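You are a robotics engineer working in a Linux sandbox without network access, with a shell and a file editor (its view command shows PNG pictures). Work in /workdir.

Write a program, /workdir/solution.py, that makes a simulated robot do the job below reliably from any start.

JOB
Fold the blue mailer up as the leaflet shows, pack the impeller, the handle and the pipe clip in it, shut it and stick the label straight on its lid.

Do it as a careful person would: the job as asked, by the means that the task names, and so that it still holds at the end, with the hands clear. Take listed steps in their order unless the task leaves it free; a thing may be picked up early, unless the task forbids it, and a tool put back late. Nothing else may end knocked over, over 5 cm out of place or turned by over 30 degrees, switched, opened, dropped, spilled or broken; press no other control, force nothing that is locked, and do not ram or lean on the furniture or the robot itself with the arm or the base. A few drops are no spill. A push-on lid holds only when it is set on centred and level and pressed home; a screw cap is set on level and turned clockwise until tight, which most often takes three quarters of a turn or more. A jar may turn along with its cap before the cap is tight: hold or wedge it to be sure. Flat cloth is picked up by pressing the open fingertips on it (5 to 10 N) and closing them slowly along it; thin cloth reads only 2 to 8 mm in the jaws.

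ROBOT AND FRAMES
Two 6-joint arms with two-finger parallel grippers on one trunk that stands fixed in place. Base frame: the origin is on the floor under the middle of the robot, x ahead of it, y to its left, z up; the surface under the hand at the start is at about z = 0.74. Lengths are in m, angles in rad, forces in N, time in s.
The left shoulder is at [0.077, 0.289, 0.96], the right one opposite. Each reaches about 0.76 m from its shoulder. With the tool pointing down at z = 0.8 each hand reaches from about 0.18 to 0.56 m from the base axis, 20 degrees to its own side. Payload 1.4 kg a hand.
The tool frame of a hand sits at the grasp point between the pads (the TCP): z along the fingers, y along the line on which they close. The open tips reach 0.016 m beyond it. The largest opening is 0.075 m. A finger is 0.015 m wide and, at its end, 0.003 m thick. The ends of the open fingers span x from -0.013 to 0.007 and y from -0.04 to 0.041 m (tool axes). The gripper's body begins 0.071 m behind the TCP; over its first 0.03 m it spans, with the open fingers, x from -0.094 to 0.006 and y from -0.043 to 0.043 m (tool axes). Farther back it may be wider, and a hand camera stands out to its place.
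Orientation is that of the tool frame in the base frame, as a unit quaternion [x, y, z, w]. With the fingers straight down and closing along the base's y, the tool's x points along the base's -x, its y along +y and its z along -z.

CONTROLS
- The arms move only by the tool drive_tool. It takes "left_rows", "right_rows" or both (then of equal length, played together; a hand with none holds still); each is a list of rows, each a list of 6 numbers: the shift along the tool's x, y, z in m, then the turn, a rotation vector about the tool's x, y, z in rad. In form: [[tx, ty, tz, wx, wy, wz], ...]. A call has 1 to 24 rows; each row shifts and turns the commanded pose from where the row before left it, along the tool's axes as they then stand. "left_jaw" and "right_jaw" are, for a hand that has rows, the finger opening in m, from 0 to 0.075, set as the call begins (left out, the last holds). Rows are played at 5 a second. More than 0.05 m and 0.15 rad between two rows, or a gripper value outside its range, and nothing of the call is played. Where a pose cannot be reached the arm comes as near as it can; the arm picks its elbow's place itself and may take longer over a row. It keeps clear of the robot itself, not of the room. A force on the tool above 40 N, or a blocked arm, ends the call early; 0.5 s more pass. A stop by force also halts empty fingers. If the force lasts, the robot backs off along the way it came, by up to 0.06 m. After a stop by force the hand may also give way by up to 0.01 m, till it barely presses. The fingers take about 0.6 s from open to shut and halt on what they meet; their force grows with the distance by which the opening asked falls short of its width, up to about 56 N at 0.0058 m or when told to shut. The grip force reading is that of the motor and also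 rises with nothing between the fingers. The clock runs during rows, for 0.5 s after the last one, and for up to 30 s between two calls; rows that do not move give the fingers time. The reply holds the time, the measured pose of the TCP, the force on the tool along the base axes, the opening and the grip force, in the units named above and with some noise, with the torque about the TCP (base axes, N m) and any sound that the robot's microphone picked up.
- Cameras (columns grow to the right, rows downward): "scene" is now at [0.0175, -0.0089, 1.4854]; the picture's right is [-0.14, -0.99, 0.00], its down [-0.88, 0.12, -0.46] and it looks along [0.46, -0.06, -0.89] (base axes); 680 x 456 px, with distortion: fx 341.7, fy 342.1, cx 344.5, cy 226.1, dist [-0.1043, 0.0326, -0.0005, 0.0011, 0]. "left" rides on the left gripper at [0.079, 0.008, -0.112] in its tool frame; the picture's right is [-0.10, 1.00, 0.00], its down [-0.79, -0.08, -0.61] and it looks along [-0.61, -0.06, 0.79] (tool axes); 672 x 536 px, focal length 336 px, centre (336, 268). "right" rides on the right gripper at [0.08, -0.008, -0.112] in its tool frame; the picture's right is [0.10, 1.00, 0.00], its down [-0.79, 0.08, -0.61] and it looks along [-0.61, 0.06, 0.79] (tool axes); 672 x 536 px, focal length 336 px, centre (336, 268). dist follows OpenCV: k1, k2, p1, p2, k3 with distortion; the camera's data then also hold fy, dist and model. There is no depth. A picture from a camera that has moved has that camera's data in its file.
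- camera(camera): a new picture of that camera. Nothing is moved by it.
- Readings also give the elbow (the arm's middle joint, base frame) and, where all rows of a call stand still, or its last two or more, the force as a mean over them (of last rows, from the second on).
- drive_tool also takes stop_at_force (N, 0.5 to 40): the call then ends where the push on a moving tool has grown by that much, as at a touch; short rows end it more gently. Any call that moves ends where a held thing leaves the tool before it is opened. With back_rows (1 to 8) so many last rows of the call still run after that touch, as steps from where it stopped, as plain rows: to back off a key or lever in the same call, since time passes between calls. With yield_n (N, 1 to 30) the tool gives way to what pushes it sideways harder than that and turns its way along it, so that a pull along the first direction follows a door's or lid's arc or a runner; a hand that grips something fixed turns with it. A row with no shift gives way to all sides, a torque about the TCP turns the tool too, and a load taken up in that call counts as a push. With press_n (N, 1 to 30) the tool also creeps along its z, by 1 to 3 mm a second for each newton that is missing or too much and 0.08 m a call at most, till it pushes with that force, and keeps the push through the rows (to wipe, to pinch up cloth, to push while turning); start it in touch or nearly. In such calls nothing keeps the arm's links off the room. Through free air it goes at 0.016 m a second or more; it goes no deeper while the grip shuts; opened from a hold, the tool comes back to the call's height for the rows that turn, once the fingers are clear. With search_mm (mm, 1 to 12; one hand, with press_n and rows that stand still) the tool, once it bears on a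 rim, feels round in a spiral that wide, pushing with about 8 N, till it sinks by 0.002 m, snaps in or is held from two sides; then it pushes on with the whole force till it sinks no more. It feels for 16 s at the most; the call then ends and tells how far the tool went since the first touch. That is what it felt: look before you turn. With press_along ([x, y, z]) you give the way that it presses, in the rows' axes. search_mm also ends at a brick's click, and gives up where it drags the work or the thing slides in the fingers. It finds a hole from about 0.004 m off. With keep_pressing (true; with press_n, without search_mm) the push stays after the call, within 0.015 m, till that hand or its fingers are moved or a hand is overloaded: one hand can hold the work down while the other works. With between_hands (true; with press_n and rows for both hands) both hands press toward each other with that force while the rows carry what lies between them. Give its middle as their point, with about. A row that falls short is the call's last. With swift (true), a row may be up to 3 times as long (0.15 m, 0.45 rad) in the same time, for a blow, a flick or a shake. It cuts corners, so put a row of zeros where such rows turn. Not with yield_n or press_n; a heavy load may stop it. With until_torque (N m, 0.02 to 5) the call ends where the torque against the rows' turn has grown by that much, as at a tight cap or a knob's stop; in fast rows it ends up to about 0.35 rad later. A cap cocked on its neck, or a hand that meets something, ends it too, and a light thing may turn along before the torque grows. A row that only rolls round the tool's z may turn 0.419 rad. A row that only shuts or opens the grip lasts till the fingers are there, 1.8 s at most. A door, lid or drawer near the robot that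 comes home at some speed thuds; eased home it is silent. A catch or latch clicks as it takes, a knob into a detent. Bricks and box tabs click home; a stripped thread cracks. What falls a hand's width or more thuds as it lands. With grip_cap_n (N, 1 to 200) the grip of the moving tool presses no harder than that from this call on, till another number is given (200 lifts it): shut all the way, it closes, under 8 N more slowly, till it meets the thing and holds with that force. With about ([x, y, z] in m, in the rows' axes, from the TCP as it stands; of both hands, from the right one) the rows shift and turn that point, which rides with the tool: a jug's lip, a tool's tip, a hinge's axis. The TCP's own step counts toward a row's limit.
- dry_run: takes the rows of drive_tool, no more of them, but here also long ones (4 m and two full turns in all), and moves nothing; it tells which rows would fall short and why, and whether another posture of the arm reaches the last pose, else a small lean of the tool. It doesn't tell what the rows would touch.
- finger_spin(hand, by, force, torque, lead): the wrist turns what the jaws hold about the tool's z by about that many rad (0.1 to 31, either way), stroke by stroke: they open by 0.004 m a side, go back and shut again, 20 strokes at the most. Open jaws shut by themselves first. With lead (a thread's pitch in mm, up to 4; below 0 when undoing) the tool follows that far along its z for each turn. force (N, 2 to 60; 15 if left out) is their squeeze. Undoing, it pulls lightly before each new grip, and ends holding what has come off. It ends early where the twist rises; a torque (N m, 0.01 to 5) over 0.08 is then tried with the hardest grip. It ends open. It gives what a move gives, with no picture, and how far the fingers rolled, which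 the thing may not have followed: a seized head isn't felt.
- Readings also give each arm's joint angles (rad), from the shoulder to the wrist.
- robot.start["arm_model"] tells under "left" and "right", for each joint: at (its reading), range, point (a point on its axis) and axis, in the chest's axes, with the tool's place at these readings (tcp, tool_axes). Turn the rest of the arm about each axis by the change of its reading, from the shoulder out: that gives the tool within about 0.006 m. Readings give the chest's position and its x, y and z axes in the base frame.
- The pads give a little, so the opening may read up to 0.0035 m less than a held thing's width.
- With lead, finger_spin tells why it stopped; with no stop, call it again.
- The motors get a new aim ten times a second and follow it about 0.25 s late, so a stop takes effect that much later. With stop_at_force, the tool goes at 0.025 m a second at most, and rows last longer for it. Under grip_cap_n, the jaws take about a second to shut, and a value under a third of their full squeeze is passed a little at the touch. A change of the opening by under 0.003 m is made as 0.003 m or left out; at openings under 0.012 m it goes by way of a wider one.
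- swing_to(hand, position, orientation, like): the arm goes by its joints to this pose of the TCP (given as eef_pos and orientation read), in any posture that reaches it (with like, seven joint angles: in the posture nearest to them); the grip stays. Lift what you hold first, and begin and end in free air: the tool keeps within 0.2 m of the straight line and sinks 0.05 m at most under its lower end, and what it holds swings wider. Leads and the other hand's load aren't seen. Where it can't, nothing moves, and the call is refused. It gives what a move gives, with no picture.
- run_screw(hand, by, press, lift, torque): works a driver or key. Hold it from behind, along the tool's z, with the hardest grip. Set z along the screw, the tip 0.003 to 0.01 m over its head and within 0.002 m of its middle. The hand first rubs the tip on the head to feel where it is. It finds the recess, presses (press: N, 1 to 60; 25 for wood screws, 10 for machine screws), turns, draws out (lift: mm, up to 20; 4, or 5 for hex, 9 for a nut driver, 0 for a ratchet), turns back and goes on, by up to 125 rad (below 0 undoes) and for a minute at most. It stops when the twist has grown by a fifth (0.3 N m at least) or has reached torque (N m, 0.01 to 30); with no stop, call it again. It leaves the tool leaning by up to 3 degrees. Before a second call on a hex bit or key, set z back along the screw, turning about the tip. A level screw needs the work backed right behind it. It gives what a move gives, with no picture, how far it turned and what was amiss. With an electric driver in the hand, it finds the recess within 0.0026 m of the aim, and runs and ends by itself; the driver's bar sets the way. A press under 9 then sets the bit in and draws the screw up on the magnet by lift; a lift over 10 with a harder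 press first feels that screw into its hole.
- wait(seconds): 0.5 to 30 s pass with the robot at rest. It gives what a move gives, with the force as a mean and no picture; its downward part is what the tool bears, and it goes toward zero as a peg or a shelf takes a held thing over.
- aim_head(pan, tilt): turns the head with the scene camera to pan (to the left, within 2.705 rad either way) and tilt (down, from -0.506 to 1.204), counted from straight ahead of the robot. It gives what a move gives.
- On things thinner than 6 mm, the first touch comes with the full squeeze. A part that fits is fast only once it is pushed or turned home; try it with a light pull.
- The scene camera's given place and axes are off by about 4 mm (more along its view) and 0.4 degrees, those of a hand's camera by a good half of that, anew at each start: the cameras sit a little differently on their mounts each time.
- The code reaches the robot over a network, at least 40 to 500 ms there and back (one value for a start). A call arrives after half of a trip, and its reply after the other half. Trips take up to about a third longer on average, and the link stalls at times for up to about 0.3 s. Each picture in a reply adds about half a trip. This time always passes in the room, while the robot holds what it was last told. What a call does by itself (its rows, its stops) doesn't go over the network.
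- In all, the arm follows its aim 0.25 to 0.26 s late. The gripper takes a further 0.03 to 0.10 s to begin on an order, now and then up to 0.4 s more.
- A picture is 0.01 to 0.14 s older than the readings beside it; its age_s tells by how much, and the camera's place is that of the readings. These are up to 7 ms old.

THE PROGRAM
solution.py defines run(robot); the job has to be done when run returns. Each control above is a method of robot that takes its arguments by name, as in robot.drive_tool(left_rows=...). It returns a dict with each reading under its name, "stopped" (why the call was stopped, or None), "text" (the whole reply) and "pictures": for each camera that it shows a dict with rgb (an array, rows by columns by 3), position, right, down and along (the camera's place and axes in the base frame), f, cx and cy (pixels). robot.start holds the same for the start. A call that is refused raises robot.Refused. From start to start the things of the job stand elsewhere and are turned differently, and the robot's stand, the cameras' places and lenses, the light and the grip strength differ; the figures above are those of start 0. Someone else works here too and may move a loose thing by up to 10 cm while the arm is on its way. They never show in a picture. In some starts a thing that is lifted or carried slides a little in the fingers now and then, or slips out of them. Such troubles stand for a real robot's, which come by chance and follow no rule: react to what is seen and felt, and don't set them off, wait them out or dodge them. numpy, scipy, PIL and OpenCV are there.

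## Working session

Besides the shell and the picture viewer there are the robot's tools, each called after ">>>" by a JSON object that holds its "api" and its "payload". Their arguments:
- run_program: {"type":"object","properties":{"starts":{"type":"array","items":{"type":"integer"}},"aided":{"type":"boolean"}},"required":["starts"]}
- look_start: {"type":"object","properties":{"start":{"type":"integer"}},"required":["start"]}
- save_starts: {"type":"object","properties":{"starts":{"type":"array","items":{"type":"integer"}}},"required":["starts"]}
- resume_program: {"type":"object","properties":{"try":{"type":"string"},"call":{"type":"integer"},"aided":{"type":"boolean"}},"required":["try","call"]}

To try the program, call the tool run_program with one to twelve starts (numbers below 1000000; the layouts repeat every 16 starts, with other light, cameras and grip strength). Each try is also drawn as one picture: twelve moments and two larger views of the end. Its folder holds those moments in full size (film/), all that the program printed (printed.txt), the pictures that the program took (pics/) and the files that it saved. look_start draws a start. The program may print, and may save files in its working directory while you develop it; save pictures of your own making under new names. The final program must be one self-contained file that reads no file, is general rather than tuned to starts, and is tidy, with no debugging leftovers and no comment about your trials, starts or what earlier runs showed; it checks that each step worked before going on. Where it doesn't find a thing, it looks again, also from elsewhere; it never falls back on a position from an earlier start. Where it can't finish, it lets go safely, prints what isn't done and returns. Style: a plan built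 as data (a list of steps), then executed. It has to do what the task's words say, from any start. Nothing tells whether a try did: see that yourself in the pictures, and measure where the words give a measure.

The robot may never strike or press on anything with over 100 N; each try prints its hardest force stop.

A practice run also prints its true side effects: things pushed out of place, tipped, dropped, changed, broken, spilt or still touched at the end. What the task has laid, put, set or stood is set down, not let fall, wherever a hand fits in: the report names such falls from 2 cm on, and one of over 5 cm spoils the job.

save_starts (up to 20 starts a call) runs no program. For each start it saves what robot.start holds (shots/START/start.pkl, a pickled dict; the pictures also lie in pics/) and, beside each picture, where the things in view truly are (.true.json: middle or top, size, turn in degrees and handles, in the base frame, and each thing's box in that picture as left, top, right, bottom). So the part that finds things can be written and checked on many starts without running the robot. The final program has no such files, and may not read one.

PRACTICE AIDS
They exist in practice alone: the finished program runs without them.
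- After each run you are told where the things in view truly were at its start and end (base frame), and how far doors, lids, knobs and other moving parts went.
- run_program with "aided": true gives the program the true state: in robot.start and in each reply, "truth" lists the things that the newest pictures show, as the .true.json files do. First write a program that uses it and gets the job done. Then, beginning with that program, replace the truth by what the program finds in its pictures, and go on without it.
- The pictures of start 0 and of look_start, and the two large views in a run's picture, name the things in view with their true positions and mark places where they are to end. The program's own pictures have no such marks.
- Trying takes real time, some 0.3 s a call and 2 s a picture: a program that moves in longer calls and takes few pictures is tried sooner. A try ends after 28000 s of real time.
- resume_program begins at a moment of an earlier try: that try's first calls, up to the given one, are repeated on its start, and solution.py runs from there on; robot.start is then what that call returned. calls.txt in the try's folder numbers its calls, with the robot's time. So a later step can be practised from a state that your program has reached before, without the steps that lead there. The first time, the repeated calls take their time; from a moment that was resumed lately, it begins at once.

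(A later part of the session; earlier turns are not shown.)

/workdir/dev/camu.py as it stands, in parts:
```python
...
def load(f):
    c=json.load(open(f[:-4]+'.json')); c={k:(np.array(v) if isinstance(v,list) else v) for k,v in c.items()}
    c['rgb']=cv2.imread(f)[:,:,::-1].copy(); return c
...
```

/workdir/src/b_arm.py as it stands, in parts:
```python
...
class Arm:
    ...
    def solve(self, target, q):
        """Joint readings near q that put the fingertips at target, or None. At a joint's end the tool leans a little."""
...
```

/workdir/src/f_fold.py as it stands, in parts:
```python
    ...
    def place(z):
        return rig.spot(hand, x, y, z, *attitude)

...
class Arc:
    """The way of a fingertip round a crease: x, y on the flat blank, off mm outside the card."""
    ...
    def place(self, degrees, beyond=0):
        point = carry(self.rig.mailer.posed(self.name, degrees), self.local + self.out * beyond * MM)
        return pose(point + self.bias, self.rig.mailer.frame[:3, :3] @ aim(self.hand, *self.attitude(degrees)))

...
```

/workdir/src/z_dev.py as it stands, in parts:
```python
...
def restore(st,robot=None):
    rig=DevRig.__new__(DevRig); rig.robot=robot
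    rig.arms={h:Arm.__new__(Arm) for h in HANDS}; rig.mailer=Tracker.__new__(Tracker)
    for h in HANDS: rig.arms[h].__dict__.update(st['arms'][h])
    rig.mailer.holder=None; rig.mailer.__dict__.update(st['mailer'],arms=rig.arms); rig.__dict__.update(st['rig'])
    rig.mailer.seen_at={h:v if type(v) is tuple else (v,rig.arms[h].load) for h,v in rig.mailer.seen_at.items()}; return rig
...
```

```bash
cd /workdir/src; cat f_fold.py; cat x/com.py x/x4.py x/x6.py z_dev.py mk.py
```

```text
# ---------------------------------------------------------------- folding

UP = np.array([0, 0, 1.0])
ELASTIC, KEPT = 13, 0.63
YIELD = {"front": 0.14, "back": 0.14, "lid": 0.13, "tuck": 0.12}


def settles(top):
    """The angle that a crease keeps after it was held at top degrees."""
    return max(0, KEPT * (top - ELASTIC))


def raised(target, mm):
    return pose(UP * mm * MM) @ target


def beside(rig, hand, target, x, y, z):
    """The target shifted along the mailer's axes, by mm, with y counted toward the hand's own side."""
    return pose(rig.along(x, SIGN[hand] * y, z) * MM) @ target


def park(rig, hand):
    rig.move(hand, pose((0.28, SIGN[hand] * 0.36, 0.97), aim(hand)), step=40, swing=8)


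def hold(rig, hand, x, y, attitude, jaw=0, force=24, sighted=True):
    """Press the card to the table."""
    def place(z):
        return rig.spot(hand, x, y, z, *attitude)

    rig.move(hand, [place(130), place(45)], jaw=jaw)
    if sighted:
        rig.look(hand)
    rig.move(hand, place(10), settle=1)
    rig.move(hand, place(3), step=3, force=-4 * UP)
    rig.move(hand, place(3), force=-force * UP)
    rig.mailer.shaken(1.5, 0.5)
    rig.show("hold", hand)


def let_go(rig, hand, rise=100):
    here = rig.arms[hand].goal
    rig.move(hand, here, force=-4 * UP)
    rig.move(hand, raised(here, 12), step=4)
    rig.move(hand, raised(here, rise))
    rig.mailer.shaken(2, 0.7)


class Arc:
    """The way of a fingertip round a crease: x, y on the flat blank, off mm outside the card."""

    def __init__(self, rig, hand, name, x, y, off, attitude):
        self.rig, self.hand, self.name, self.attitude = rig, hand, name, attitude
        self.local = np.array([x, y, -off]) * MM
        panel = PANELS[name]
        self.out = np.cross(UP, panel.axis)
        self.radius = (self.local - panel.point) @ self.out
        self.bias = np.zeros(3)

    def place(self, degrees, beyond=0):
        point = carry(self.rig.mailer.posed(self.name, degrees), self.local + self.out * beyond * MM)
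        return pose(point + self.bias, self.rig.mailer.frame[:3, :3] @ aim(self.hand, *self.attitude(degrees)))

    def push(self, degrees, inward=0):
        axes = self.rig.mailer.posed(self.name, degrees)[:3, :3]
        torque = YIELD.get(self.name, 0.045) * np.clip(degrees / ELASTIC, 0, 1)
        return axes @ (UP * torque / self.radius - self.out * inward)

    def polar(self):
        """How far the fingertip is beyond its place (mm), and the crease's angle that it stands for."""
        tip = carry(inverse(self.rig.mailer.posed(self.name, 0)), self.rig.arms[self.hand].tip[:3, 3] - self.bias)
        tip -= PANELS[self.name].point
        angle = (np.arctan2(tip[2], tip @ self.out) - np.arctan2(self.local[2], self.radius)) / DEG
        return (np.hypot(tip[2], tip @ self.out) - np.hypot(self.local[2], self.radius)) / MM, (angle + 90) % 360 - 90

    def follow(self, start, top, inward=0, stride=22):
        """Push the panel round to top degrees, making up for the arm's give on the way."""
        shift, aimed, now = np.zeros(3), start, start
        for _ in range(int((top - start) / stride) + 7):
            angles = np.linspace(aimed, min(top, now + np.clip(0.6 * (top - now), 5, stride)), 5)[1:]
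            aimed = angles[-1]
            self.rig.move(self.hand, [pose(shift) @ self.place(a) for a in angles], step=6,
                          force=[self.push(a, inward) for a in angles])
            miss = (self.place(aimed) - self.rig.arms[self.hand].tip)[:3, 3]
            if inward:
                radial = self.rig.mailer.posed(self.name, aimed)[:3, :3] @ self.out
                miss -= radial * (miss @ radial)
            shift = np.clip(shift + 0.7 * miss, -0.025, 0.025)
            beyond, now = self.polar()
            self.rig.mailer.expect(self.name, now, 8)
            if VERBOSE: self.rig.call('camera',camera=self.hand); self.rig.show(f"   arc {aimed:.0f} now {now:.0f} b{beyond:.0f}", self.hand)
            if now > top - 1.5 or beyond < -12:
                break
        self.rig.show(f"  arc {aimed:.0f} now {now:.0f} b{beyond:.0f} shift{shift*1e3}", self.hand)
        return now

    def back_to(self, start, end):
        angles = np.linspace(start, end, 2 + int(abs(start - end) / 8))[1:]
        self.rig.mailer.expect(self.name, max(end, settles(start)), 8)
        self.rig.move(self.hand, [self.place(a) for a in angles], step=10)


VERBOSE = 0


def set_crease(rig, arc, start, goal, spare, *cameras):
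    """Overbend a crease, a little more each time, until it rests at goal degrees or up to spare less."""
    top = (goal - 2) / KEPT + ELASTIC
    for _ in range(5):
        reached = arc.follow(start, top)
        rig.wait(6)
        start = settles(reached) - 24
        arc.back_to(reached, start)
        rig.mailer.shaken(2, 1)
        kept = rig.measure(arc.name, settles(reached), start, 110, *cameras)
        if kept is None:
            kept = settles(reached)
        if kept > goal - spare:
            return
        top = min(172, reached + (goal - kept) / KEPT)
        start = min(start, kept - 8)
    raise Trouble(f"the {arc.name} springs back to {kept:.0f} degrees")


def prise_wing(rig, hand, press=7):
    """Lift a lid wing by pressing on its edge, so that it stays a little off the table."""
    wing = hand + " wing"
    arc = Arc(rig, hand, wing, 192, SIGN[hand] * 135.7, 0, lambda degrees: (0, 18, 0))
    for top in (21, 25, 30, 35):
        rig.move(hand, [raised(arc.place(0, 10), 70), raised(arc.place(0, 10), 20)], jaw=0, settle=1)
        rig.look(hand)
        rig.move(hand, raised(arc.place(0, 7), 5), settle=2)
        rig.move(hand, raised(arc.place(0, 7), -1), step=2, force=-2 * UP)
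        ramp = np.linspace(0.15, 1, 7)
        rig.move(hand, [raised(arc.place(0, 7 - 9 * k), -1) for k in ramp],
                 force=[arc.push(0, press * k) - 2 * UP for k in ramp])
        arc.bias = (rig.arms[hand].tip - arc.place(0))[:3, 3] + UP * 1.5 * MM
        rig.show("edge", hand)
        reached = arc.follow(0, top, press, 12)
        arc.bias = np.zeros(3)
        rig.wait(2)
        rig.move(hand, [arc.place(reached - 3, 16), scoop(rig, hand, 186, 152, 28, 66)], step=7, jaw=0)
        rig.mailer.shaken(2, 1)
        kept = rig.measure(wing, 8, -2, 30, hand, "scene")
        if kept is not None and kept > 5.5:
            return
    raise Trouble("the lid's wing doesn't come off the table")


def scoop(rig, hand, x, y, z, side):
    """The pose that has the tip of the open hand's lower pad at this place."""
    return rig.spot(hand, x, y, z, 0, 18, side) @ pose((0, -SIGN[hand] * 37.5 * MM, 0))


def lift_back(rig, hand):
    """Slide the lower finger under the wing and the lid, and lift them till the back wall keeps an angle."""
    s = SIGN[hand]
    rig.move(hand, scoop(rig, hand, 186, 152, 22, 66), jaw=75, settle=1)
    rig.look(hand)
    rig.move(hand, scoop(rig, hand, 186, 146, 7, 66), settle=2)
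    rig.move(hand, [scoop(rig, hand, 186, y, z, 66) for y, z in ((144, 2), (120, 2))], step=4, force=-1.5 * UP)
    rig.call("camera", camera=hand); rig.show("in", hand)
    rig.move(hand, [scoop(rig, hand, 186, y, z, 67) for y, z in ((105, 6), (85, 8), (64, 9))], step=5,
             force=[rig.along(0, -s * f, 0.5) for f in (0.5, 1, 1.5)])
    rig.call("camera", camera=hand); rig.show("root", hand)
    angles = np.array([10, 20, 32, 44, 54])
    arc = [scoop(rig, hand, 56.5 + 130 * cos(a), 64, 130 * sin(a), min(84, 67 + a)) for a in angles]
    rig.move(hand, arc, step=6, force=[rig.along(-sin(a), -s * 0.5, cos(a)) * min(1.3, a / 12) for a in angles])
    rig.call("camera", camera=hand); rig.show("up", hand)
    rig.wait(3)
    rig.move(hand, [arc[2], scoop(rig, hand, 182, 70, 28, 76), scoop(rig, hand, 182, 165, 28, 72)], step=10)
    rig.mailer.shaken(3, 1.5)
    rig.mailer.expect("lid", 2, 3)
    rig.mailer.expect(hand + " wing", 8, 4)
    kept = rig.measure("back", 21, 0, 45, "scene", hand)
    if kept is None or kept < 12:
        raise Trouble("the back wall doesn't come off the table")


def behind_lid(rig, hand):
    """Put the fingertips behind the tuck flap, from the side. Returns their way round the back crease."""
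    def attitude(a):
        return np.interp(a, [90, 140], [0, 12]), np.interp(a, [90, 140], [15, 8]), np.interp(a, [90, 140], [72, 52])

    arc = Arc(rig, hand, "back", 258, SIGN[hand] * 58, 15, attitude)
    start = rig.mailer.angle("back") - 2
    rig.move(hand, [beside(rig, hand, arc.place(start), -20, 110, 30), beside(rig, hand, arc.place(start), 0, 36, 16)],
             jaw=0, settle=1)
    rig.look(hand)
    rig.move(hand, arc.place(start), step=10, settle=1)
    return arc, start


def leave_lid(rig, hand, arc, reached, likely):
    """Let the back wall spring back, and see where it stays."""
    arc.back_to(reached, likely - 14)
    rig.move(hand, [beside(rig, hand, arc.place(likely - 14), 0, 75, 30), rig.spot(hand, 30, 230, 190, 0, 10, 40)])
    rig.mailer.expect("lid", 2, 3)
    return rig.measure("back", likely, likely - 25, likely + 15, "scene", hand)


def raise_back(rig, hand):
    """Push the back wall upright and then as far beyond as it goes."""
    other = OTHER[hand]
    arc, start = behind_lid(rig, hand)
    arc.back_to(arc.follow(start, 92, stride=25), 40)
    let_go(rig, other, 50)
    hold(rig, other, 20, 148, (0, 4, 25), force=18)
    reached = arc.follow(40, 150, stride=25)
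    rig.wait(9)
    leave_lid(rig, hand, arc, reached, 82)
    let_go(rig, other, 110)


def right_back(rig, hand):
    """Undo the lean that rocking the blank has given the back wall."""
    arc, start = behind_lid(rig, hand)
    leave_lid(rig, hand, arc, arc.follow(start, 100), 82)


def grip_place(hand, y, radius, lean):
    """The fingertips' pose on the flat front wall, for a grip from its free edge."""
    return pose(np.array([-56.5 - radius, SIGN[hand] * y, 0]) * MM, about("y", -90) @ aim(hand, 90, lean))


def swing_front(rig, hand, grip, start, end, press=3):
    """Turn the gripped front wall about its crease, the table bearing the base."""
    angles = np.linspace(start, end, 2 + int(abs(end - start) / 8))[1:]
    rig.move(hand, [rig.mailer.posed("front", a) @ grip for a in angles], force=-press * UP, step=10)
    rig.mailer.expect("front", end, 3)


def raise_front(rig, hand):
    """Rock the blank back by its lid, take the front wall out of the air and fold it on the table."""
    other, back = OTHER[hand], rig.mailer.angle("back")
    lid = Arc(rig, other, "back", 222, SIGN[other] * 10, -5, lambda a: (35, 45, -20))
    grip = grip_place(hand, 45, 36, 32)
    fork = pose(rig.along(-12, 0, 15) * MM) @ rig.mailer.posed("front", 58) @ grip
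    rig.move(other, [raised(lid.place(back + 24), 10), lid.place(back + 7)], settle=1)
    rig.move(hand, [pose(rig.along(-32, -SIGN[other] * 20, 50) * MM) @ fork, pose(rig.along(-32, 0, 12) * MM) @ fork], jaw=56, settle=1)
    rig.look(hand)
    rig.move(other, [lid.place(back - a, -a / 4) for a in (0, 10, 20, 30, 40)], step=7)
    rig.call("camera", camera=hand); rig.show("tipped", other)
    rig.move(hand, fork, step=8, settle=1)
    rig.call("camera", camera=hand); rig.show("fork", hand)
    rig.move(hand, fork, jaw=18)
    rig.move(other, [lid.place(back - a) for a in (30, 15, 0, -12)], step=12)
    rig.move(hand, fork, jaw=0, rest=4)
    rig.call("camera", camera=hand); rig.show("shut", hand)
    rig.move(other, rig.spot(other, 40, 210, 200, 0, 10, 30))
    rig.move(hand, rig.mailer.posed("front", 58) @ grip, force=-3 * UP, step=5)
    rig.call("camera", camera=hand); rig.show("down", hand)
    swing_front(rig, hand, grip, 58, 102)
    rig.wait(5)
    rig.call("camera", camera="scene"); rig.show("over", hand)
    swing_front(rig, hand, grip, 102, 60, 1)
    rig.move(hand, rig.arms[hand].goal, jaw=30, rest=3)
    rig.mailer.shaken(10, 4)
    rig.mailer.expect("back", back - 16, 6)
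    rig.measure("front", 55, 35, 80, "scene", hand)


def hold_front(rig, hand, y=25, lean=35):
    """Take the front wall by its faces and hold it upright on the table."""
    grip, start = grip_place(hand, y, 38, lean), max(58, rig.mailer.angle("front"))

    def place(back):
        return rig.mailer.posed("front", start) @ grip @ pose((0, 0, -back * MM))

    rig.move(hand, place(55), jaw=40, settle=1)
    rig.look(hand)
    rig.move(hand, place(0), step=10, settle=1)
    rig.move(hand, place(0), jaw=0, rest=4)
    swing_front(rig, hand, grip, start, 90, 4)
    bear_down(rig, hand, 10)
    rig.mailer.shaken(4, 2)
    rig.mailer.expect("front", 90, 3)
    rig.look(hand)
    rig.look("scene")
    rig.mailer.ride(hand)
    rig.show("held", hand)


def fold_ear(rig, hand, wall):
    """Swing an ear into the box and on, until it rests along the side."""
    def attitude(b):
        if wall == "front":
            return np.interp(b, [0, 30], [75, 90]), 50, np.interp(b, [0, 30, 125, 150], [-12, 0, 0, 8])
        return np.interp(b, [30, 100], [0, -25]), np.interp(b, [30, 100], [7, 0]), np.interp(b, [30, 100], [54, 60])

    arc = Arc(rig, hand, f"{hand} {wall} ear", -92 if wall == "front" else 74, SIGN[hand] * 122, 6, attitude)
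    x, z = (-76, 38) if wall == "front" else (84, 20)
    rig.mailer.expect(arc.name, 0, 4)
    rig.move(hand, [rig.spot(hand, x, 165, z + up, *attitude(0)) for up in (80, 15)], jaw=0, settle=1)
    rig.look(hand)
    rig.move(hand, rig.spot(hand, x, 121, z, *attitude(0)), step=10, settle=1)
    set_crease(rig, arc, -10, 87, 7, hand, "scene")
    rig.move(hand, [raised(arc.place(55, 30), 10), raised(arc.place(55, 45), 60)])
    rig.measure(arc.name, 87, -10, 110, hand)


def bear_down(rig, hand, force):
    rig.move(hand, rig.arms[hand].goal, force=-force * UP)


def astride(rig, hand, y, z, jaw, side):
    """The pose that has the outer of the two fingertips at y, z beside the box."""
    place = rig.spot(hand, np.interp(z, [20, 55], [20, -4]), y, z, 0, np.interp(z, [20, 55], [43, 36]), side)
    return place @ pose((0, -SIGN[hand] * jaw / 2 * MM, 0))


def wipe_wall(rig, hand, stations):
    """With the outer finger backing the outer wall, wipe the inner wall down and against it."""
    shift, arm = np.zeros(3), rig.arms[hand]
    for z, jaw, side, inward in stations:
        target = astride(rig, hand, 91, z, jaw, side)
        rig.move(hand, pose(shift) @ target, step=4, swing=4, force=rig.along(0, -SIGN[hand] * inward, -inward), jaw=jaw)
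        miss = (target - arm.tip)[:3, 3]
        shift = np.clip(shift + 0.6 * (miss - rig.along(0, 1, 0) * (miss @ rig.along(0, 1, 0))), -0.02, 0.02)
        rig.call("camera", camera=hand); rig.show(f"stroke {z} {jaw} {shift*1e3}", hand)


def leave_wall(rig, hand):
    rig.move(hand, astride(rig, hand, 104, 36, 50, 5), jaw=50, step=6)
    rig.move(hand, [astride(rig, hand, y, z, 75, side) for y, z, side in ((115, 56, 25), (145, 56, 50), (185, 90, 55))],
             jaw=75, step=12)
    rig.call("camera", camera=hand); rig.show(f"left", hand)


def curl_wall(rig, hand):
    """Raise a side's outer wall and roll its inner wall over the ears."""
    s, other, inner = SIGN[hand], OTHER[hand], hand + " inner"
    held, frame = rig.arms[other].goal, rig.mailer.frame

    def rolled(degrees):
        return frame @ pivot(np.array([0, -s * 0.137, 0]), (s * degrees * DEG, 0, 0)) @ inverse(frame) @ held

    def finger(total, jaw, lean, side):
        """The pose that has the inner finger on the inner wall, at total degrees from flat."""
        curl = max(0, total - 90) / 2
        point = carry(rig.mailer.posed(inner, curl, curl, min(90, total)), np.array([-4, s * 203, -3]) * MM)
        axes = rig.mailer.frame[:3, :3] @ aim(hand, 0, lean, side)
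        return pose(point + axes[:, 1] * s * (jaw / 2 + 2) * MM, axes)

    rig.move(hand, rig.spot(hand, 0, 250, 50, 0, 15, 64), jaw=0, settle=1)
    rig.look(hand)
    bear_down(rig, other, 3)
    rig.mailer.ride(None)
    grip = rig.arms[other].q
    rig.move(other, [rolled(6), rolled(12), rolled(18)], force=-2 * UP, swing=3)
    rig.move(hand, rig.spot(hand, 0, 185, 46, 0, 15, 64), step=12)
    rig.move(other, [rolled(12), rolled(6), held], force=-4 * UP, swing=3)
    rig.mailer.holder, rig.mailer.held_at = other, grip
    bear_down(rig, other, 8)
    rig.mailer.shaken(3, 1)
    rig.move(hand, [finger(a, 0, lean, side) for a, lean, side in ((35, 15, 64), (50, 20, 64), (70, 30, 60), (88, 36, 55))],
             step=9, force=rig.along(0, -s * 0.7, 0.5))
    rig.call("camera", camera=hand); rig.show("up", hand)
    rig.move(hand, finger(100, 60, 36, 52), jaw=60, step=10)
    rig.move(hand, [finger(130, 60, 36, 45), finger(158, 60, 36, 36)], step=6, force=rig.along(0, -s * 1.5, -1))


WIPE = ((57, 48, 26, 4), (56, 38, 14, 4), (50, 34, 2, 4), (40, 32, 0, 3.5), (28, 30, 0, 3), (20, 30, 0, 2.5), (19, 30, 0, 2))


def lock_wall(rig, hand):
    """Pinch the inner wall to the outer one, then press the ridge with the palm until the tabs click."""
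    arm = rig.arms[hand]
    clicks = rig.clicks
    rig.move(hand, arm.tip, jaw=0, grip_cap_n=32, force=rig.along(0, -SIGN[hand], 1), rest=9)
    rig.call("camera", camera=hand); rig.show(f"close", hand)
    seat = raised(arm.tip, -6)
    for down in (3, 10, 16, 22, 28):
        rig.move(hand, seat, force=-down * UP, contact=PALM, rest=5)
        rig.call("camera", camera=hand); rig.show(f"drag {down}", hand)
        if rig.clicks >= clicks + 2:
            break
    rig.move(hand, arm.tip, grip_cap_n=200, jaw=30)
    leave_wall(rig, hand)
    if rig.clicks == clicks:
        raise Trouble(f"the tabs of the {hand} wall didn't click")
def init(rig):
    rig.reseed(True)
    for h in HANDS: park(rig,h)
    rig.look('scene')
def both(rig,targets,forces,n,jaw=None):
    rig.play({h:rig.arms[h].commands(targets[h],[np.array(forces[h],float)]*len(targets[h])) for h in targets},2,{})
def slide(rig,x,y,yaw,pts=((0,125),(0,-125))):
    F0=rig.mailer.x[:3].copy(); F1=np.array([x,y,yaw*DEG]); P=dict(zip(HANDS,pts)); R={h:aim(h,75,12,0) for h in HANDS}
    def at(h,t,z=3):
        f=F0+(F1-F0)*t; return pose(carry(pose((*f[:2],TABLE),turn((0,0,f[2]))),np.array([*P[h],z])*MM),R[h])
    for h in HANDS:
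        rig.move(h,[at(h,0,120),at(h,0,50)],jaw=0); rig.look(h); rig.move(h,at(h,0,10),settle=1); rig.move(h,at(h,0),step=3,force=(0,0,-8))
    n=int(max(np.linalg.norm((at(h,1)-at(h,0))[:3,3]) for h in HANDS)/0.008)+2
    pull={h:np.r_[3*(at(h,1)-at(h,0))[:2,3]/np.linalg.norm((at(h,1)-at(h,0))[:2,3]),-8] for h in HANDS}
    start={h:(rig.arms[h].tip-at(h,0))[:3,3]*(1,1,0) for h in HANDS}; rig.show('start',*HANDS)
    both(rig,{h:[pose(start[h])@at(h,t) for t in np.linspace(0,1,n)[1:]] for h in HANDS},pull,n); rig.show('slid',*HANDS)
    shift=dict(start)
    for _ in range(1):
        err={h:((at(h,1)-rig.arms[h].tip)[:3,3]+start[h])*(1,1,0) for h in HANDS}; shift={h:shift[h]+err[h] for h in HANDS}
        both(rig,{h:[pose(shift[h])@at(h,1)] for h in HANDS},pull,1); rig.show(f'slid',*HANDS)
    rig.mailer.x[:3]=F0+0.85*(F1-F0); rig.mailer.shaken(12,3)
    both(rig,{h:[rig.arms[h].tip] for h in HANDS},{h:(0,0,-3) for h in HANDS},1)
    both(rig,{h:[pose((0,0,z))@rig.arms[h].goal for z in(0.005,0.015,0.04,0.07,0.11,0.15)] for h in HANDS},{h:(0,0,0) for h in HANDS},1)
    for h in HANDS: park(rig,h)
    rig.look('scene'); rig.show('placed')
DEV=[(init,),(slide,0.33,0.02,0),(hold,'right',140,10,(60,30,0)),(prise_wing,'left'),(let_go,'right',40),(hold,'right',22,22,(90,12,-34),0,20),(lift_back,'left'),(raise_back,'left'),(slide,0.42,0.075,0,((-15,125),(-15,-125))),(raise_front,'right'),(hold_front,'right'),(right_back,'left'),(fold_ear,'left','back'),(fold_ear,'left','front'),(curl_wall,'left'),(wipe_wall,'left',WIPE),(lock_wall,'left'),(stop,)]
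def carry_box(rig,hand,dx,dy):
    g=rig.arms[hand].goal; t0=rig.arms[hand].tip
    rig.move(hand,pose((dx*MM,dy*MM,0))@g,step=8,force=-2*UP,settle=1)
    rig.move(hand,rig.arms[hand].goal,force=-4*UP)
    rig.mailer.x[:2]+=(rig.arms[hand].tip-t0)[:2,3]; rig.mailer.shaken(4,2); rig.look(hand); rig.look('scene'); rig.show('carried',hand)
def t3(rig,hand):
    wipe_wall(rig,hand,((57, 48, 26, 4), (56, 38, 14, 4), (50, 34, 2, 4), (40, 32, 0, 3.5), (28, 30, 0, 3), (20, 30, 0, 2.5), (19, 30, 0, 2)))
def t3b(rig,hand):
    for cap in (24,32):
        try: rig.move(hand, rig.arms[hand].tip, jaw=0, grip_cap_n=cap, force=rig.along(0, -SIGN[hand], 1), rest=9)
        except Slipped: pass
        rig.call("camera", camera=hand); rig.show(f"close {cap}", hand)
        if rig.arms[hand].jaw<0.012: break
    for down in (3,10,16,22):
        try: rig.move(hand, raised(rig.arms[hand].tip,-2), jaw=0, grip_cap_n=4, force=-down * UP, rest=5)
        except Slipped: pass
        rig.call("camera", camera=hand); rig.show(f"drag {down}", hand)
def t4(rig,hand):
    rig.move(hand, rig.arms[hand].tip, grip_cap_n=200, jaw=30)
    leave_wall(rig, hand)
def t5(rig,hand):
    for n,a in (('right outer',90),('right top',70),('right inner',109),('back',85),('right front ear',90),('right back ear',90)): rig.mailer.expect(n,a,2)
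    P=lambda z: rig.spot(hand,0,83,z,90,20,-15)
    rig.move(hand,[P(150),P(105)],jaw=0,settle=1); rig.look(hand)
    rig.move(hand,P(78),settle=2)
    for f in (4,10,16,22):
        rig.move(hand,P(72),force=-f*UP)
        rig.call("camera", camera=hand); rig.show(f"press {f}", hand)
    print(rig.call('wait',seconds=1.0)['text'])
    rig.move(hand,P(72),force=-2*UP); rig.move(hand,P(120))
    rig.call("camera", camera=hand); rig.show(f"off", hand)
    rig.move(hand,rig.spot(hand,0,170,170,0,10,20))
    g=rig.arms['left'].goal
    rig.move('left',g,jaw=30,rest=3); rig.move('left',g@pose((0,0,-0.06)))
    rig.move('left',rig.spot('left',0,-20,90,90,10,0),jaw=60)
    rig.call("camera", camera='left'); rig.show(f"free", hand)
def away(rig,h): rig.move(h,rig.spot(h,-60,150,170,45,20,0)); rig.move(h,rig.spot(h,-20,220,190,0,10,20))
DEV=[(stop,)]*6+[(away,'right'),(hold_front,'left',38),(carry_box,'left',0,62),(fold_ear,'right','back'),(carry_box,'left',10,28),(fold_ear,'right','front'),(right_back,'right'),(curl_wall,'right'),(t3,'right'),(t3b,'right'),(t4,'right'),(stop,)]
# ---- dev harness
import pickle, traceback, zlib, base64, time
np.set_printoptions(precision=1, suppress=True, linewidth=200)
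TN={'front wall':'front','back wall':'back','lid':'lid','tuck flap':'tuck'}
for _s in HANDS: TN.update({f'{_s} outer wall':f'{_s} outer',f'{_s} wall top':f'{_s} top',f'{_s} inner wall':f'{_s} inner',f'{_s} front ear':f'{_s} front ear',f'{_s} back ear':f'{_s} back ear',f'{_s} lid wing':f'{_s} wing'})
def short(n): return ''.join(w[0] for w in n.split()) if ' ' in n else n
class DevRig(Rig):
    seed=False; clicks=0
    def __init__(s,robot):
        super().__init__(robot); s.truth={}; s.n=0; s.t=0; s.fresh={}; s.note(robot.start)
    def note(s,r):
        s.t=r.get('t',s.t)
        if r.get('truth'): s.fresh={}
        for t in r.get('truth',[]):
            s.truth[t['name']]=t
            if t['name'][12:] in TN and 'now' in t: s.fresh[TN[t['name'][12:]]]=t['now']
        x=[l for l in r['text'].split('\n') if not l.startswith(('left_','right_','chest','head','t:','taken')) and 'joints allow' not in l]
        if x or r['stopped']: print('  !!',s.n,str(x)[:90])
    def call(s,control,**a):
        r=super().call(control,**a); s.n+=1; s.note(r)
        if control=='camera': s.pic=r['pictures'][a['camera']]
        return r
    def state(rig): return dict(arms={h:rig.arms[h].__dict__ for h in HANDS},mailer={n:v for n,v in rig.mailer.__dict__.items() if n!='arms'},rig={n:v for n,v in rig.__dict__.items() if n not in('robot','pic','arms','mailer')})
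    def reseed(s,pos=False):
        m=s.truth['blue mailer']; k=s.mailer
        d=np.r_[m['centre'][:2],(m['yaw']+90)*DEG]-k.x[:3]
        if pos or np.abs(d[:2]).max()>0.012 or abs(d[2])>3*DEG: k.x[:3]+=d; k.shaken(4,1.5)
        for n,a in s.fresh.items(): k.expect(n,a,1.5)
    def picture(s,c):
        if s.seed: s.reseed()
        v=super().picture(c); s.view=None
        pickle.dump((c,s.pic,s.state(),s.fresh),open(f'look{s.n:03d}.pkl','wb'))
        return v
    def look(s,c):
        t0=s.arms[c].tip if c in HANDS else None; f0=s.mailer.frame
        i,ok=super().look(c)
        if t0 is not None and (ok.sum()<0.75*len(i) or np.linalg.norm(((inverse(s.mailer.frame)@s.arms[c].tip)-(inverse(f0)@t0))[:3,3])>0.005): print(f'  look{s.n} {c} {ok.sum()}/{len(i)} d',((inverse(s.mailer.frame)@s.arms[c].tip)-(inverse(f0)@t0))[:3,3]*1000)
        return i,ok
    def measure(s,name,likely,*a):
        r=super().measure(name,likely,*a); s.show(f"  measure {name} likely {likely:.0f} -> {'None' if r is None else '%.1f+-%.1f'%(r,s.mailer.doubt(name))} true {s.fresh.get(name,'?')}"); return r
    def show(s,tag,*hs):
        o=f'{tag} #{s.n} '
        for h in hs: o+=f"{h[0]}:{s.where(h)} F{np.round(s.arms[h].force@s.mailer.frame[:3,:3]).astype(int)} j{s.arms[h].jaw*1000:.1f}/{getattr(s.arms[h],'squeeze',0):.0f} "
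        m=s.truth.get('blue mailer')
        if m: o+=f"box({m['centre'][0]*1000:.0f},{m['centre'][1]*1000:.0f},{m['yaw']+90:.0f}{',t%d'%m['tilt'] if m['tilt'] else ''}) "+f"e({s.mailer.x[0]*1e3-m['centre'][0]*1e3:.0f},{s.mailer.x[1]*1e3-m['centre'][1]*1e3:.0f},{s.mailer.x[2]/DEG-m['yaw']-90:.0f}) "+' '.join(f'{short(n)}={a:.0f}' for n,a in sorted(s.fresh.items()) if abs(a)>1.5)
        print(o)
def restore(st,robot=None):
    rig=DevRig.__new__(DevRig); rig.robot=robot
    rig.arms={h:Arm.__new__(Arm) for h in HANDS}; rig.mailer=Tracker.__new__(Tracker)
    for h in HANDS: rig.arms[h].__dict__.update(st['arms'][h])
    rig.mailer.holder=None; rig.mailer.__dict__.update(st['mailer'],arms=rig.arms); rig.__dict__.update(st['rig'])
    rig.mailer.seen_at={h:v if type(v) is tuple else (v,rig.arms[h].load) for h,v in rig.mailer.seen_at.items()}; return rig
def run(robot):
    k0=0
    if RESUME:
        k0,st=pickle.loads(zlib.decompress(base64.b64decode(RESUME))); rig=restore(st,robot)
    else: rig=DevRig(robot)
    if type(robot).__name__=='Mock': robot.attach(rig)
    try:
        for k,(f,*a) in list(enumerate(DEV))[k0:]:
            print('==',k,f.__name__,*a,f'@{rig.n} t={rig.t}')
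            rig.stage=k; pickle.dump((k,rig.state()),open(f'ck{k}.pkl','wb'))
            if f is stop: break
            f(rig,*a)
    except Exception as e: print('EXC',repr(e),[(f.name,f.lineno) for f in traceback.extract_tb(e.__traceback__)][1:])
def stop(rig): pass
#!/usr/bin/env python3
"mk.py exp.py [run stage]: build a dev solution, optionally resuming at a stage of an earlier run"
import sys,glob,zlib,base64,pickle,os,py_compile
os.chdir('/workdir/src'); s=''.join(open(f).read() for f in sorted(glob.glob('[a-y]_*.py')))+open('z_dev.py').read()+open('x/com.py').read()+open(sys.argv[1]).read()
r='None'
if len(sys.argv)>2:
    d=glob.glob(f'../runs/{int(sys.argv[2]):03d}_*')[0]; b=open(f'{d}/ck{sys.argv[3]}.pkl','rb').read(); r=repr(base64.b64encode(zlib.compress(b)))
    print('resume',os.path.basename(d),pickle.loads(b)[1]['rig']['n'])
open('../solution.py','w').write(s+f'\nRESUME={r}\n'); py_compile.compile('../solution.py',doraise=True)
```

```bash
cd /workdir/src; cat mock.py sh.py; ls ../runs | tail -8; tail -40 ../runs/069*/printed.txt
```

```text
"kinematic stand-in for the robot: catches exceptions, unreachable poses and keep-clear hits. usage: mock.py start"
import sys,os,pickle,json,glob,io,contextlib
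sys.path[:0]=['/workdir','/workdir/dev']; os.chdir('/workdir/dev'); import geo
os.makedirs('/tmp/mock',exist_ok=True); os.chdir('/tmp/mock')
import solution as S, numpy as np
import g2; os.chdir('/tmp/mock')
S.Tracker.surprise=lambda t,v:(-1,0,0)
S.Tracker.find=lambda t,v,n,lo,hi:(t.expect(n,t.angle(n),0.5),99)[1]
class Mock:
    class Refused(Exception): pass
    def __init__(s,n):
        s.start=pickle.load(open(f'/workdir/shots/{n}/start.pkl','rb')); t={}
        for f in glob.glob(f'/workdir/shots/{n}/pics/*.true.json'):
            j=json.load(open(f)); t.update({x['name']:x for x in(j if isinstance(j,list) else j['things'])})
        s.start['truth']=list(t.values()); s.said=set()
        s.X={h:S.inverse(S.Arm(h,s.start).chain(S.Arm(h,s.start).q)[0])@S.View(h,s.start['pictures'][h]).told for h in S.HANDS}
    def attach(s,rig):
        s.rig=rig; rig.seed=False; s.q={h:a.q for h,a in rig.arms.items()}; s.jaw={h:a.jaw for h,a in rig.arms.items()}
        cm=S.Arm.commands
        def commands(arm,path,forces,*x):
            q=arm.wanted; out=cm(arm,path,forces,*x); o=rig.arms[S.OTHER[arm.hand]]; B=geo.full(o.hand,o.goal,o.wanted,o.jaw)
            for M,qc in list(zip(path,out))[::2]+[(path[-1],out[-1])]:
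                C=geo.full(arm.hand,arm.chain(qc)[0]@S.TIP,qc,arm.jaw); Bc=geo.full(o.hand,o.chain(o.sent)[0]@S.TIP,o.sent,o.jaw)
                q=arm.solve(M,q); M0=M; M=arm.chain(q+arm.offset)[0]@S.TIP; bent=np.linalg.norm(S.turn_of(M0[:3,:3].T@M[:3,:3]))/S.DEG; A=geo.full(arm.hand,M,q,arm.jaw); l=geo.hand(arm.hand,arm.jaw)[1]; n=len(l)
                fr=rig.mailer.poses; hc=g2.handclear(arm.hand,M,s.jaw[arm.hand] if s.nj is None else s.nj,fr); hc.pop('plate'); hc.pop('table'); hc.update({'L'+k:d.min() for k,d in g2.pd(fr,A[n:]).items()})
                for k,v,lim in(*[(k,v,0.003) for k,v in hc.items()],('cplate',geo.plate(C[:n,:3]).min(),0.010),('clink',(geo.plate(C[n:,:3])-C[n:,3]).min(),0.018),('carm',geo.armarm(C[::2],Bc[::2]),0.015),('plate',geo.plate(A[:n,:3]).min(),0.008),('arm',geo.armarm(A[::2],B[::2]),0.015),('table',A[:n][l>1,2].min()-0.74,0.008),('bent',-bent/1000,-0.001)):
                    if v<lim: s.warn(rig,arm.hand,k,v,M)
            return out
        S.Arm.commands=commands; mv=S.Rig.move
        def move(r,h,*a,**k):
            s.nj=k['jaw']/1000 if k.get('jaw') is not None else None; return mv(r,h,*a,**k)
        S.Rig.move=move
    nj=None; W={}
    def warn(s,rig,h,k,v,M):
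        key=(rig.stage,h,k); p=S.carry(S.inverse(rig.mailer.frame),M[:3,3])*1e3; w=s.W.setdefault(key,[9,None,rig.n,rig.n]); w[3]=rig.n
        if v<w[0]: w[:2]=v,p
    def reply(s):
        r=dict(stopped=None,text='',t=0)
        for h,a in s.rig.arms.items():
            q=np.zeros(7); q[S.JOINTS]=s.q[h]; r.update({h+'_joint angles':q,h+'_eef_pos':a.chain(s.q[h])[0][:3,3],h+'_force':[0,0,0],h+'_gripper_width':s.jaw[h],h+'_grasp_force':0})
        return r
    def drive_tool(s,**k):
        for h in S.HANDS:
            if h+'_rows' in k:
                R=np.array(k[h+'_rows']); assert len(R)<=24 and np.linalg.norm(R[:,:3],axis=1).max()<0.05 and np.linalg.norm(R[:,3:],axis=1).max()<0.15
                s.q[h]=s.rig.arms[h].wanted; s.jaw[h]=k.get(h+'_jaw',s.jaw[h])
        return s.reply()
    def wait(s,seconds): return s.reply()
    def aim_head(s,pan,tilt): return s.reply()
    def camera(s,camera):
        p=dict(s.start['pictures'][camera]); p['rgb']=p['rgb']*0+120
        if camera in S.HANDS:
            M=s.rig.arms[camera].chain(s.q[camera])[0]@s.X[camera]; p.update(position=M[:3,3],right=M[:3,0],down=M[:3,1],along=M[:3,2])
        return dict(stopped=None,text='',pictures={camera:p})
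o=io.StringIO()
with contextlib.redirect_stdout(o): S.run(Mock(int(sys.argv[1])))
for l in o.getvalue().split('\n'):
    if l.startswith('EXC') or len(sys.argv)>2: print(l)
    elif l.startswith('=='):
        k=int(l.split()[1]); w=[f"{h[0]}:{n} {v[0]*1e3:.0f}@{v[2]}-{v[3]}({v[1][0]:.0f},{v[1][1]:.0f},{v[1][2]:.0f})" for (st,h,n),v in Mock.W.items() if st==k and(len(sys.argv)<2 or os.environ.get('ALL') or n in('cplate','clink','carm','plate','arm','bent','table','feeder'))]
        print(l.split(' t=')[0][:50],*w)
#!/usr/bin/env python3
"sh.py run cols scale n...: montage of looks with the model's outline as it was before (red) and after (green) a refit"
import sys,glob,pickle,cv2,numpy as np
sys.path.insert(0,'/workdir'); import solution as S
d=glob.glob(f'/workdir/runs/{int(sys.argv[1]):03d}_*')[0]; cols=int(sys.argv[2]); sc=float(sys.argv[3]); ims=[]
for n in sys.argv[4:]:
    plain=n.endswith('p'); n=int(n.rstrip('p')); c,pic,st,fresh=pickle.load(open(f'{d}/look{n:03d}.pkl','rb')); k=S.restore(st).mailer
    v=S.View(c,pic); k.prepare(v); im=cv2.resize(np.asarray(pic['rgb'])[:,:,::-1],None,fx=sc,fy=sc,interpolation=cv2.INTER_AREA if sc<1 else cv2.INTER_CUBIC)
    if not plain:
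        for p in k.outline(v)[2]: cv2.circle(im,tuple(map(int,(p+0.5)*sc)),0,(0,0,255),-1)
        k.update(v)
        for p in k.outline(v)[2]: cv2.circle(im,tuple(map(int,(p+0.5)*sc)),1,(0,255,0),-1)
    if c!='scene': im=im[::-1,::-1].copy()
    elif 0: pass
    cv2.putText(im,f'{n} {c}',(3,14),0,0.5,(0,255,255),1); ims.append(im)
H=max(i.shape[0] for i in ims);W=max(i.shape[1] for i in ims)
g=np.zeros((H*((len(ims)+cols-1)//cols),W*cols,3),np.uint8)
for k,i in enumerate(ims): g[k//cols*H:k//cols*H+i.shape[0],k%cols*W:k%cols*W+i.shape[1]]=i
cv2.imwrite('/tmp/m.png',g)
062_start11
063_start11
064_start11
065_start11
066_start11
067_start11
068_start11
069_start11
== 7 raise_back left @71 t=133.7
  look74 left 80/90 d [-0.3  3.3 -4.5]
  arc 92 now 92 b2 shift[-3.2 -2.2  0.2] #81 l:[ 65.1  56.9 205.5] F[ 4  2 -1] j0.0/42 box(316,22,-6) e(-2,2,0) back=84 lw=13 lid=8
hold #91 r:[  16.6 -152.5   -0.1] F[ 0  0 18] j0.0/37 box(317,22,-6) e(-3,2,0) back=39 lw=13
  arc 149 now 150 b-1 shift[-0.6 -1.2  0. ] #97 l:[-109.2   58.   116. ] F[1 1 2] j0.0/41 box(317,22,-6) e(-3,2,0) lw=13 lid=13 rbe=-3
  measure back likely 82 -> 79.1+-0.8 true 79.5 #102 box(317,22,-6) e(-2,1,0) back=80 lw=13
== 8 slide 0.42 0.075 0 ((-15, 125), (-15, -125)) @105 t=232.5
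start #115 l:[-20.  128.4   3.6] F[-1  1 14] j0.0/42 r:[ -19.9 -128.4    2.6] F[ 0 -1 11] j0.0/37 box(317,22,-6) e(-2,1,0) 
slid #116 l:[ 59.7 187.    4.1] F[-7 -3 10] j0.0/41 r:[ 83.8 -71.9   2.2] F[-6 -4  9] j0.0/37 box(400,65,-2) e(-85,-42,-4) 
slid #117 l:[ 65.4 190.5   4.3] F[-7 -2  9] j0.0/41 r:[ 91.5 -67.7   2.2] F[-6 -3  8] j0.0/37 box(406,68,-2) e(-91,-45,-4) 
placed #122 box(406,68,-2) e(-2,1,0) lw=13
== 9 raise_front right @122 t=269.0
tipped #129 l:[182.8   9.1  89.5] F[-6  1  0] j0.0/41 box(411,68,-2,t23) e(-7,1,0) back=55 lw=13
fork #132 r:[-85.9 -42.2  48.9] F[-2 -1  1] j56.1/0 box(411,68,-2,t23) e(-7,1,0) back=55 lw=13
  !! 133 ['stopped in row 2 (right hand): the held thing left the tool; the commanded pose is now t
shut #137 r:[-82.4 -37.7  54.5] F[1 1 2] j3.6/11 box(406,68,-4,t11) e(-2,1,2) back=59 front=41 lw=13
down #140 r:[-79.4 -43.1  32.2] F[-3 -3  6] j3.3/12 box(406,65,-3) e(-2,4,1) back=59 front=56 lw=13
over #143 r:[-40.4 -44.7  37.9] F[-3 -1  2] j3.0/9 box(417,66,-4) e(-13,3,2) back=60 front=98
  measure front likely 55 -> 57.1+-0.6 true 56.2 #146 box(406,67,-2) e(-2,0,-0) back=61 front=56 lw=13
== 10 hold_front right @146 t=327.4
held #156 r:[-54.2 -27.6  39.3] F[-3 -2  8] j2.3/54 box(411,68,-3) e(-2,1,-0) back=62 front=89 lw=13
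== 11 right_back left @156 t=341.8
  look159 left 102/106 d [ 1.   3.6 -3.5]
EXC Trouble("the left hand can't reach [0.546, 0.121, 0.927]") [('right_back', 964), ('follow', 828), ('move', 732), ('commands', 171)]
```

View /workdir/runs/002_start0/pics/010_right.png

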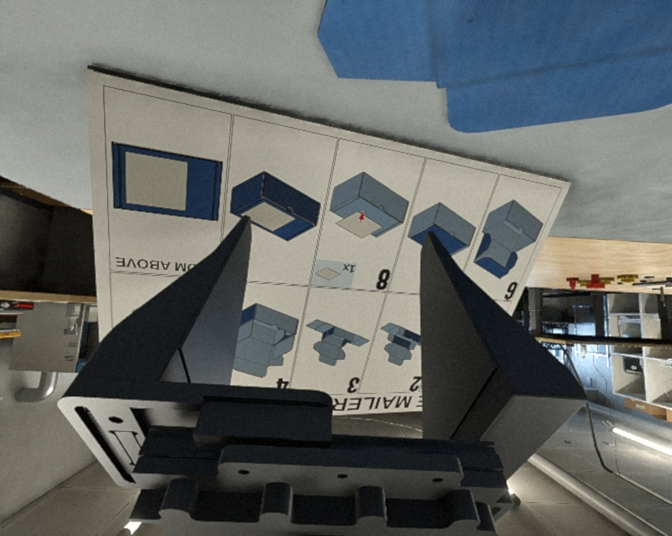

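```bash
cd /workdir/src; ls ../runs/069*/ | head -60; cat > /tmp/t1.py <<'E'
import sys,pickle,glob
sys.path.insert(0,'/workdir'); import solution as S, numpy as np
np.set_printoptions(precision=3,suppress=True)
d=glob.glob('/workdir/runs/069*')[0]
c,pic,st,fresh=pickle.load(open(d+'/look159.pkl','rb')); rig=S.restore(st); a=rig.arms['left']
print(a.q,a.offset,a.limits.T)
def attitude(x): return np.interp(x, [90, 140], [0, 12]), np.interp(x, [90, 140], [15, 8]), np.interp(x, [90, 140], [72, 52])
arc=S.Arc(rig,'left','back',258,58,15,attitude)
q=a.wanted
for x in range(58,104,3):
    M=arc.place(x); q1=a.solve(M,q)
    print(x,M[:3,3],q1)
    if q1 is not None: q=q1
E
python3 /tmp/t1.py
```

```text
calls.txt
ck10.pkl
ck11.pkl
ck7.pkl
ck8.pkl
ck9.pkl
film
film.png
look074.pkl
look087.pkl
look102.pkl
look107.pkl
look112.pkl
look122.pkl
look127.pkl
look146.pkl
look149.pkl
look155.pkl
look156.pkl
look159.pkl
pics
printed.txt
solution.py
[-0.075  1.25   0.587  1.004  0.269  0.227] [ 0.021 -0.007  0.002  0.02   0.07   0.042] [[-2.583 -1.536  0.035 -1.536  0.035 -2.059]
 [ 3.019  2.059  3.054  1.536  3.107  2.059]]
58 [0.588 0.118 0.904] [-0.01   1.501  0.095  1.188  0.281  0.272]
61 [0.579 0.119 0.91 ] [-0.009  1.486  0.095  1.258  0.276  0.22 ]
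64 [0.57  0.119 0.916] [-0.009  1.473  0.095  1.328  0.271  0.166]
67 [0.561 0.12  0.921] [-0.009  1.463  0.095  1.399  0.266  0.109]
70 [0.551 0.12  0.926] [-0.008  1.454  0.095  1.471  0.259  0.048]
73 [0.541 0.121 0.93 ] None
76 [0.531 0.121 0.933] None
79 [0.521 0.122 0.936] None
82 [0.511 0.122 0.939] None
85 [0.501 0.123 0.941] None
88 [0.49  0.123 0.942] None
91 [0.48  0.124 0.943] None
94 [0.469 0.124 0.944] None
97 [0.459 0.125 0.943] None
100 [0.448 0.125 0.943] None
103 [0.438 0.126 0.941] None
```

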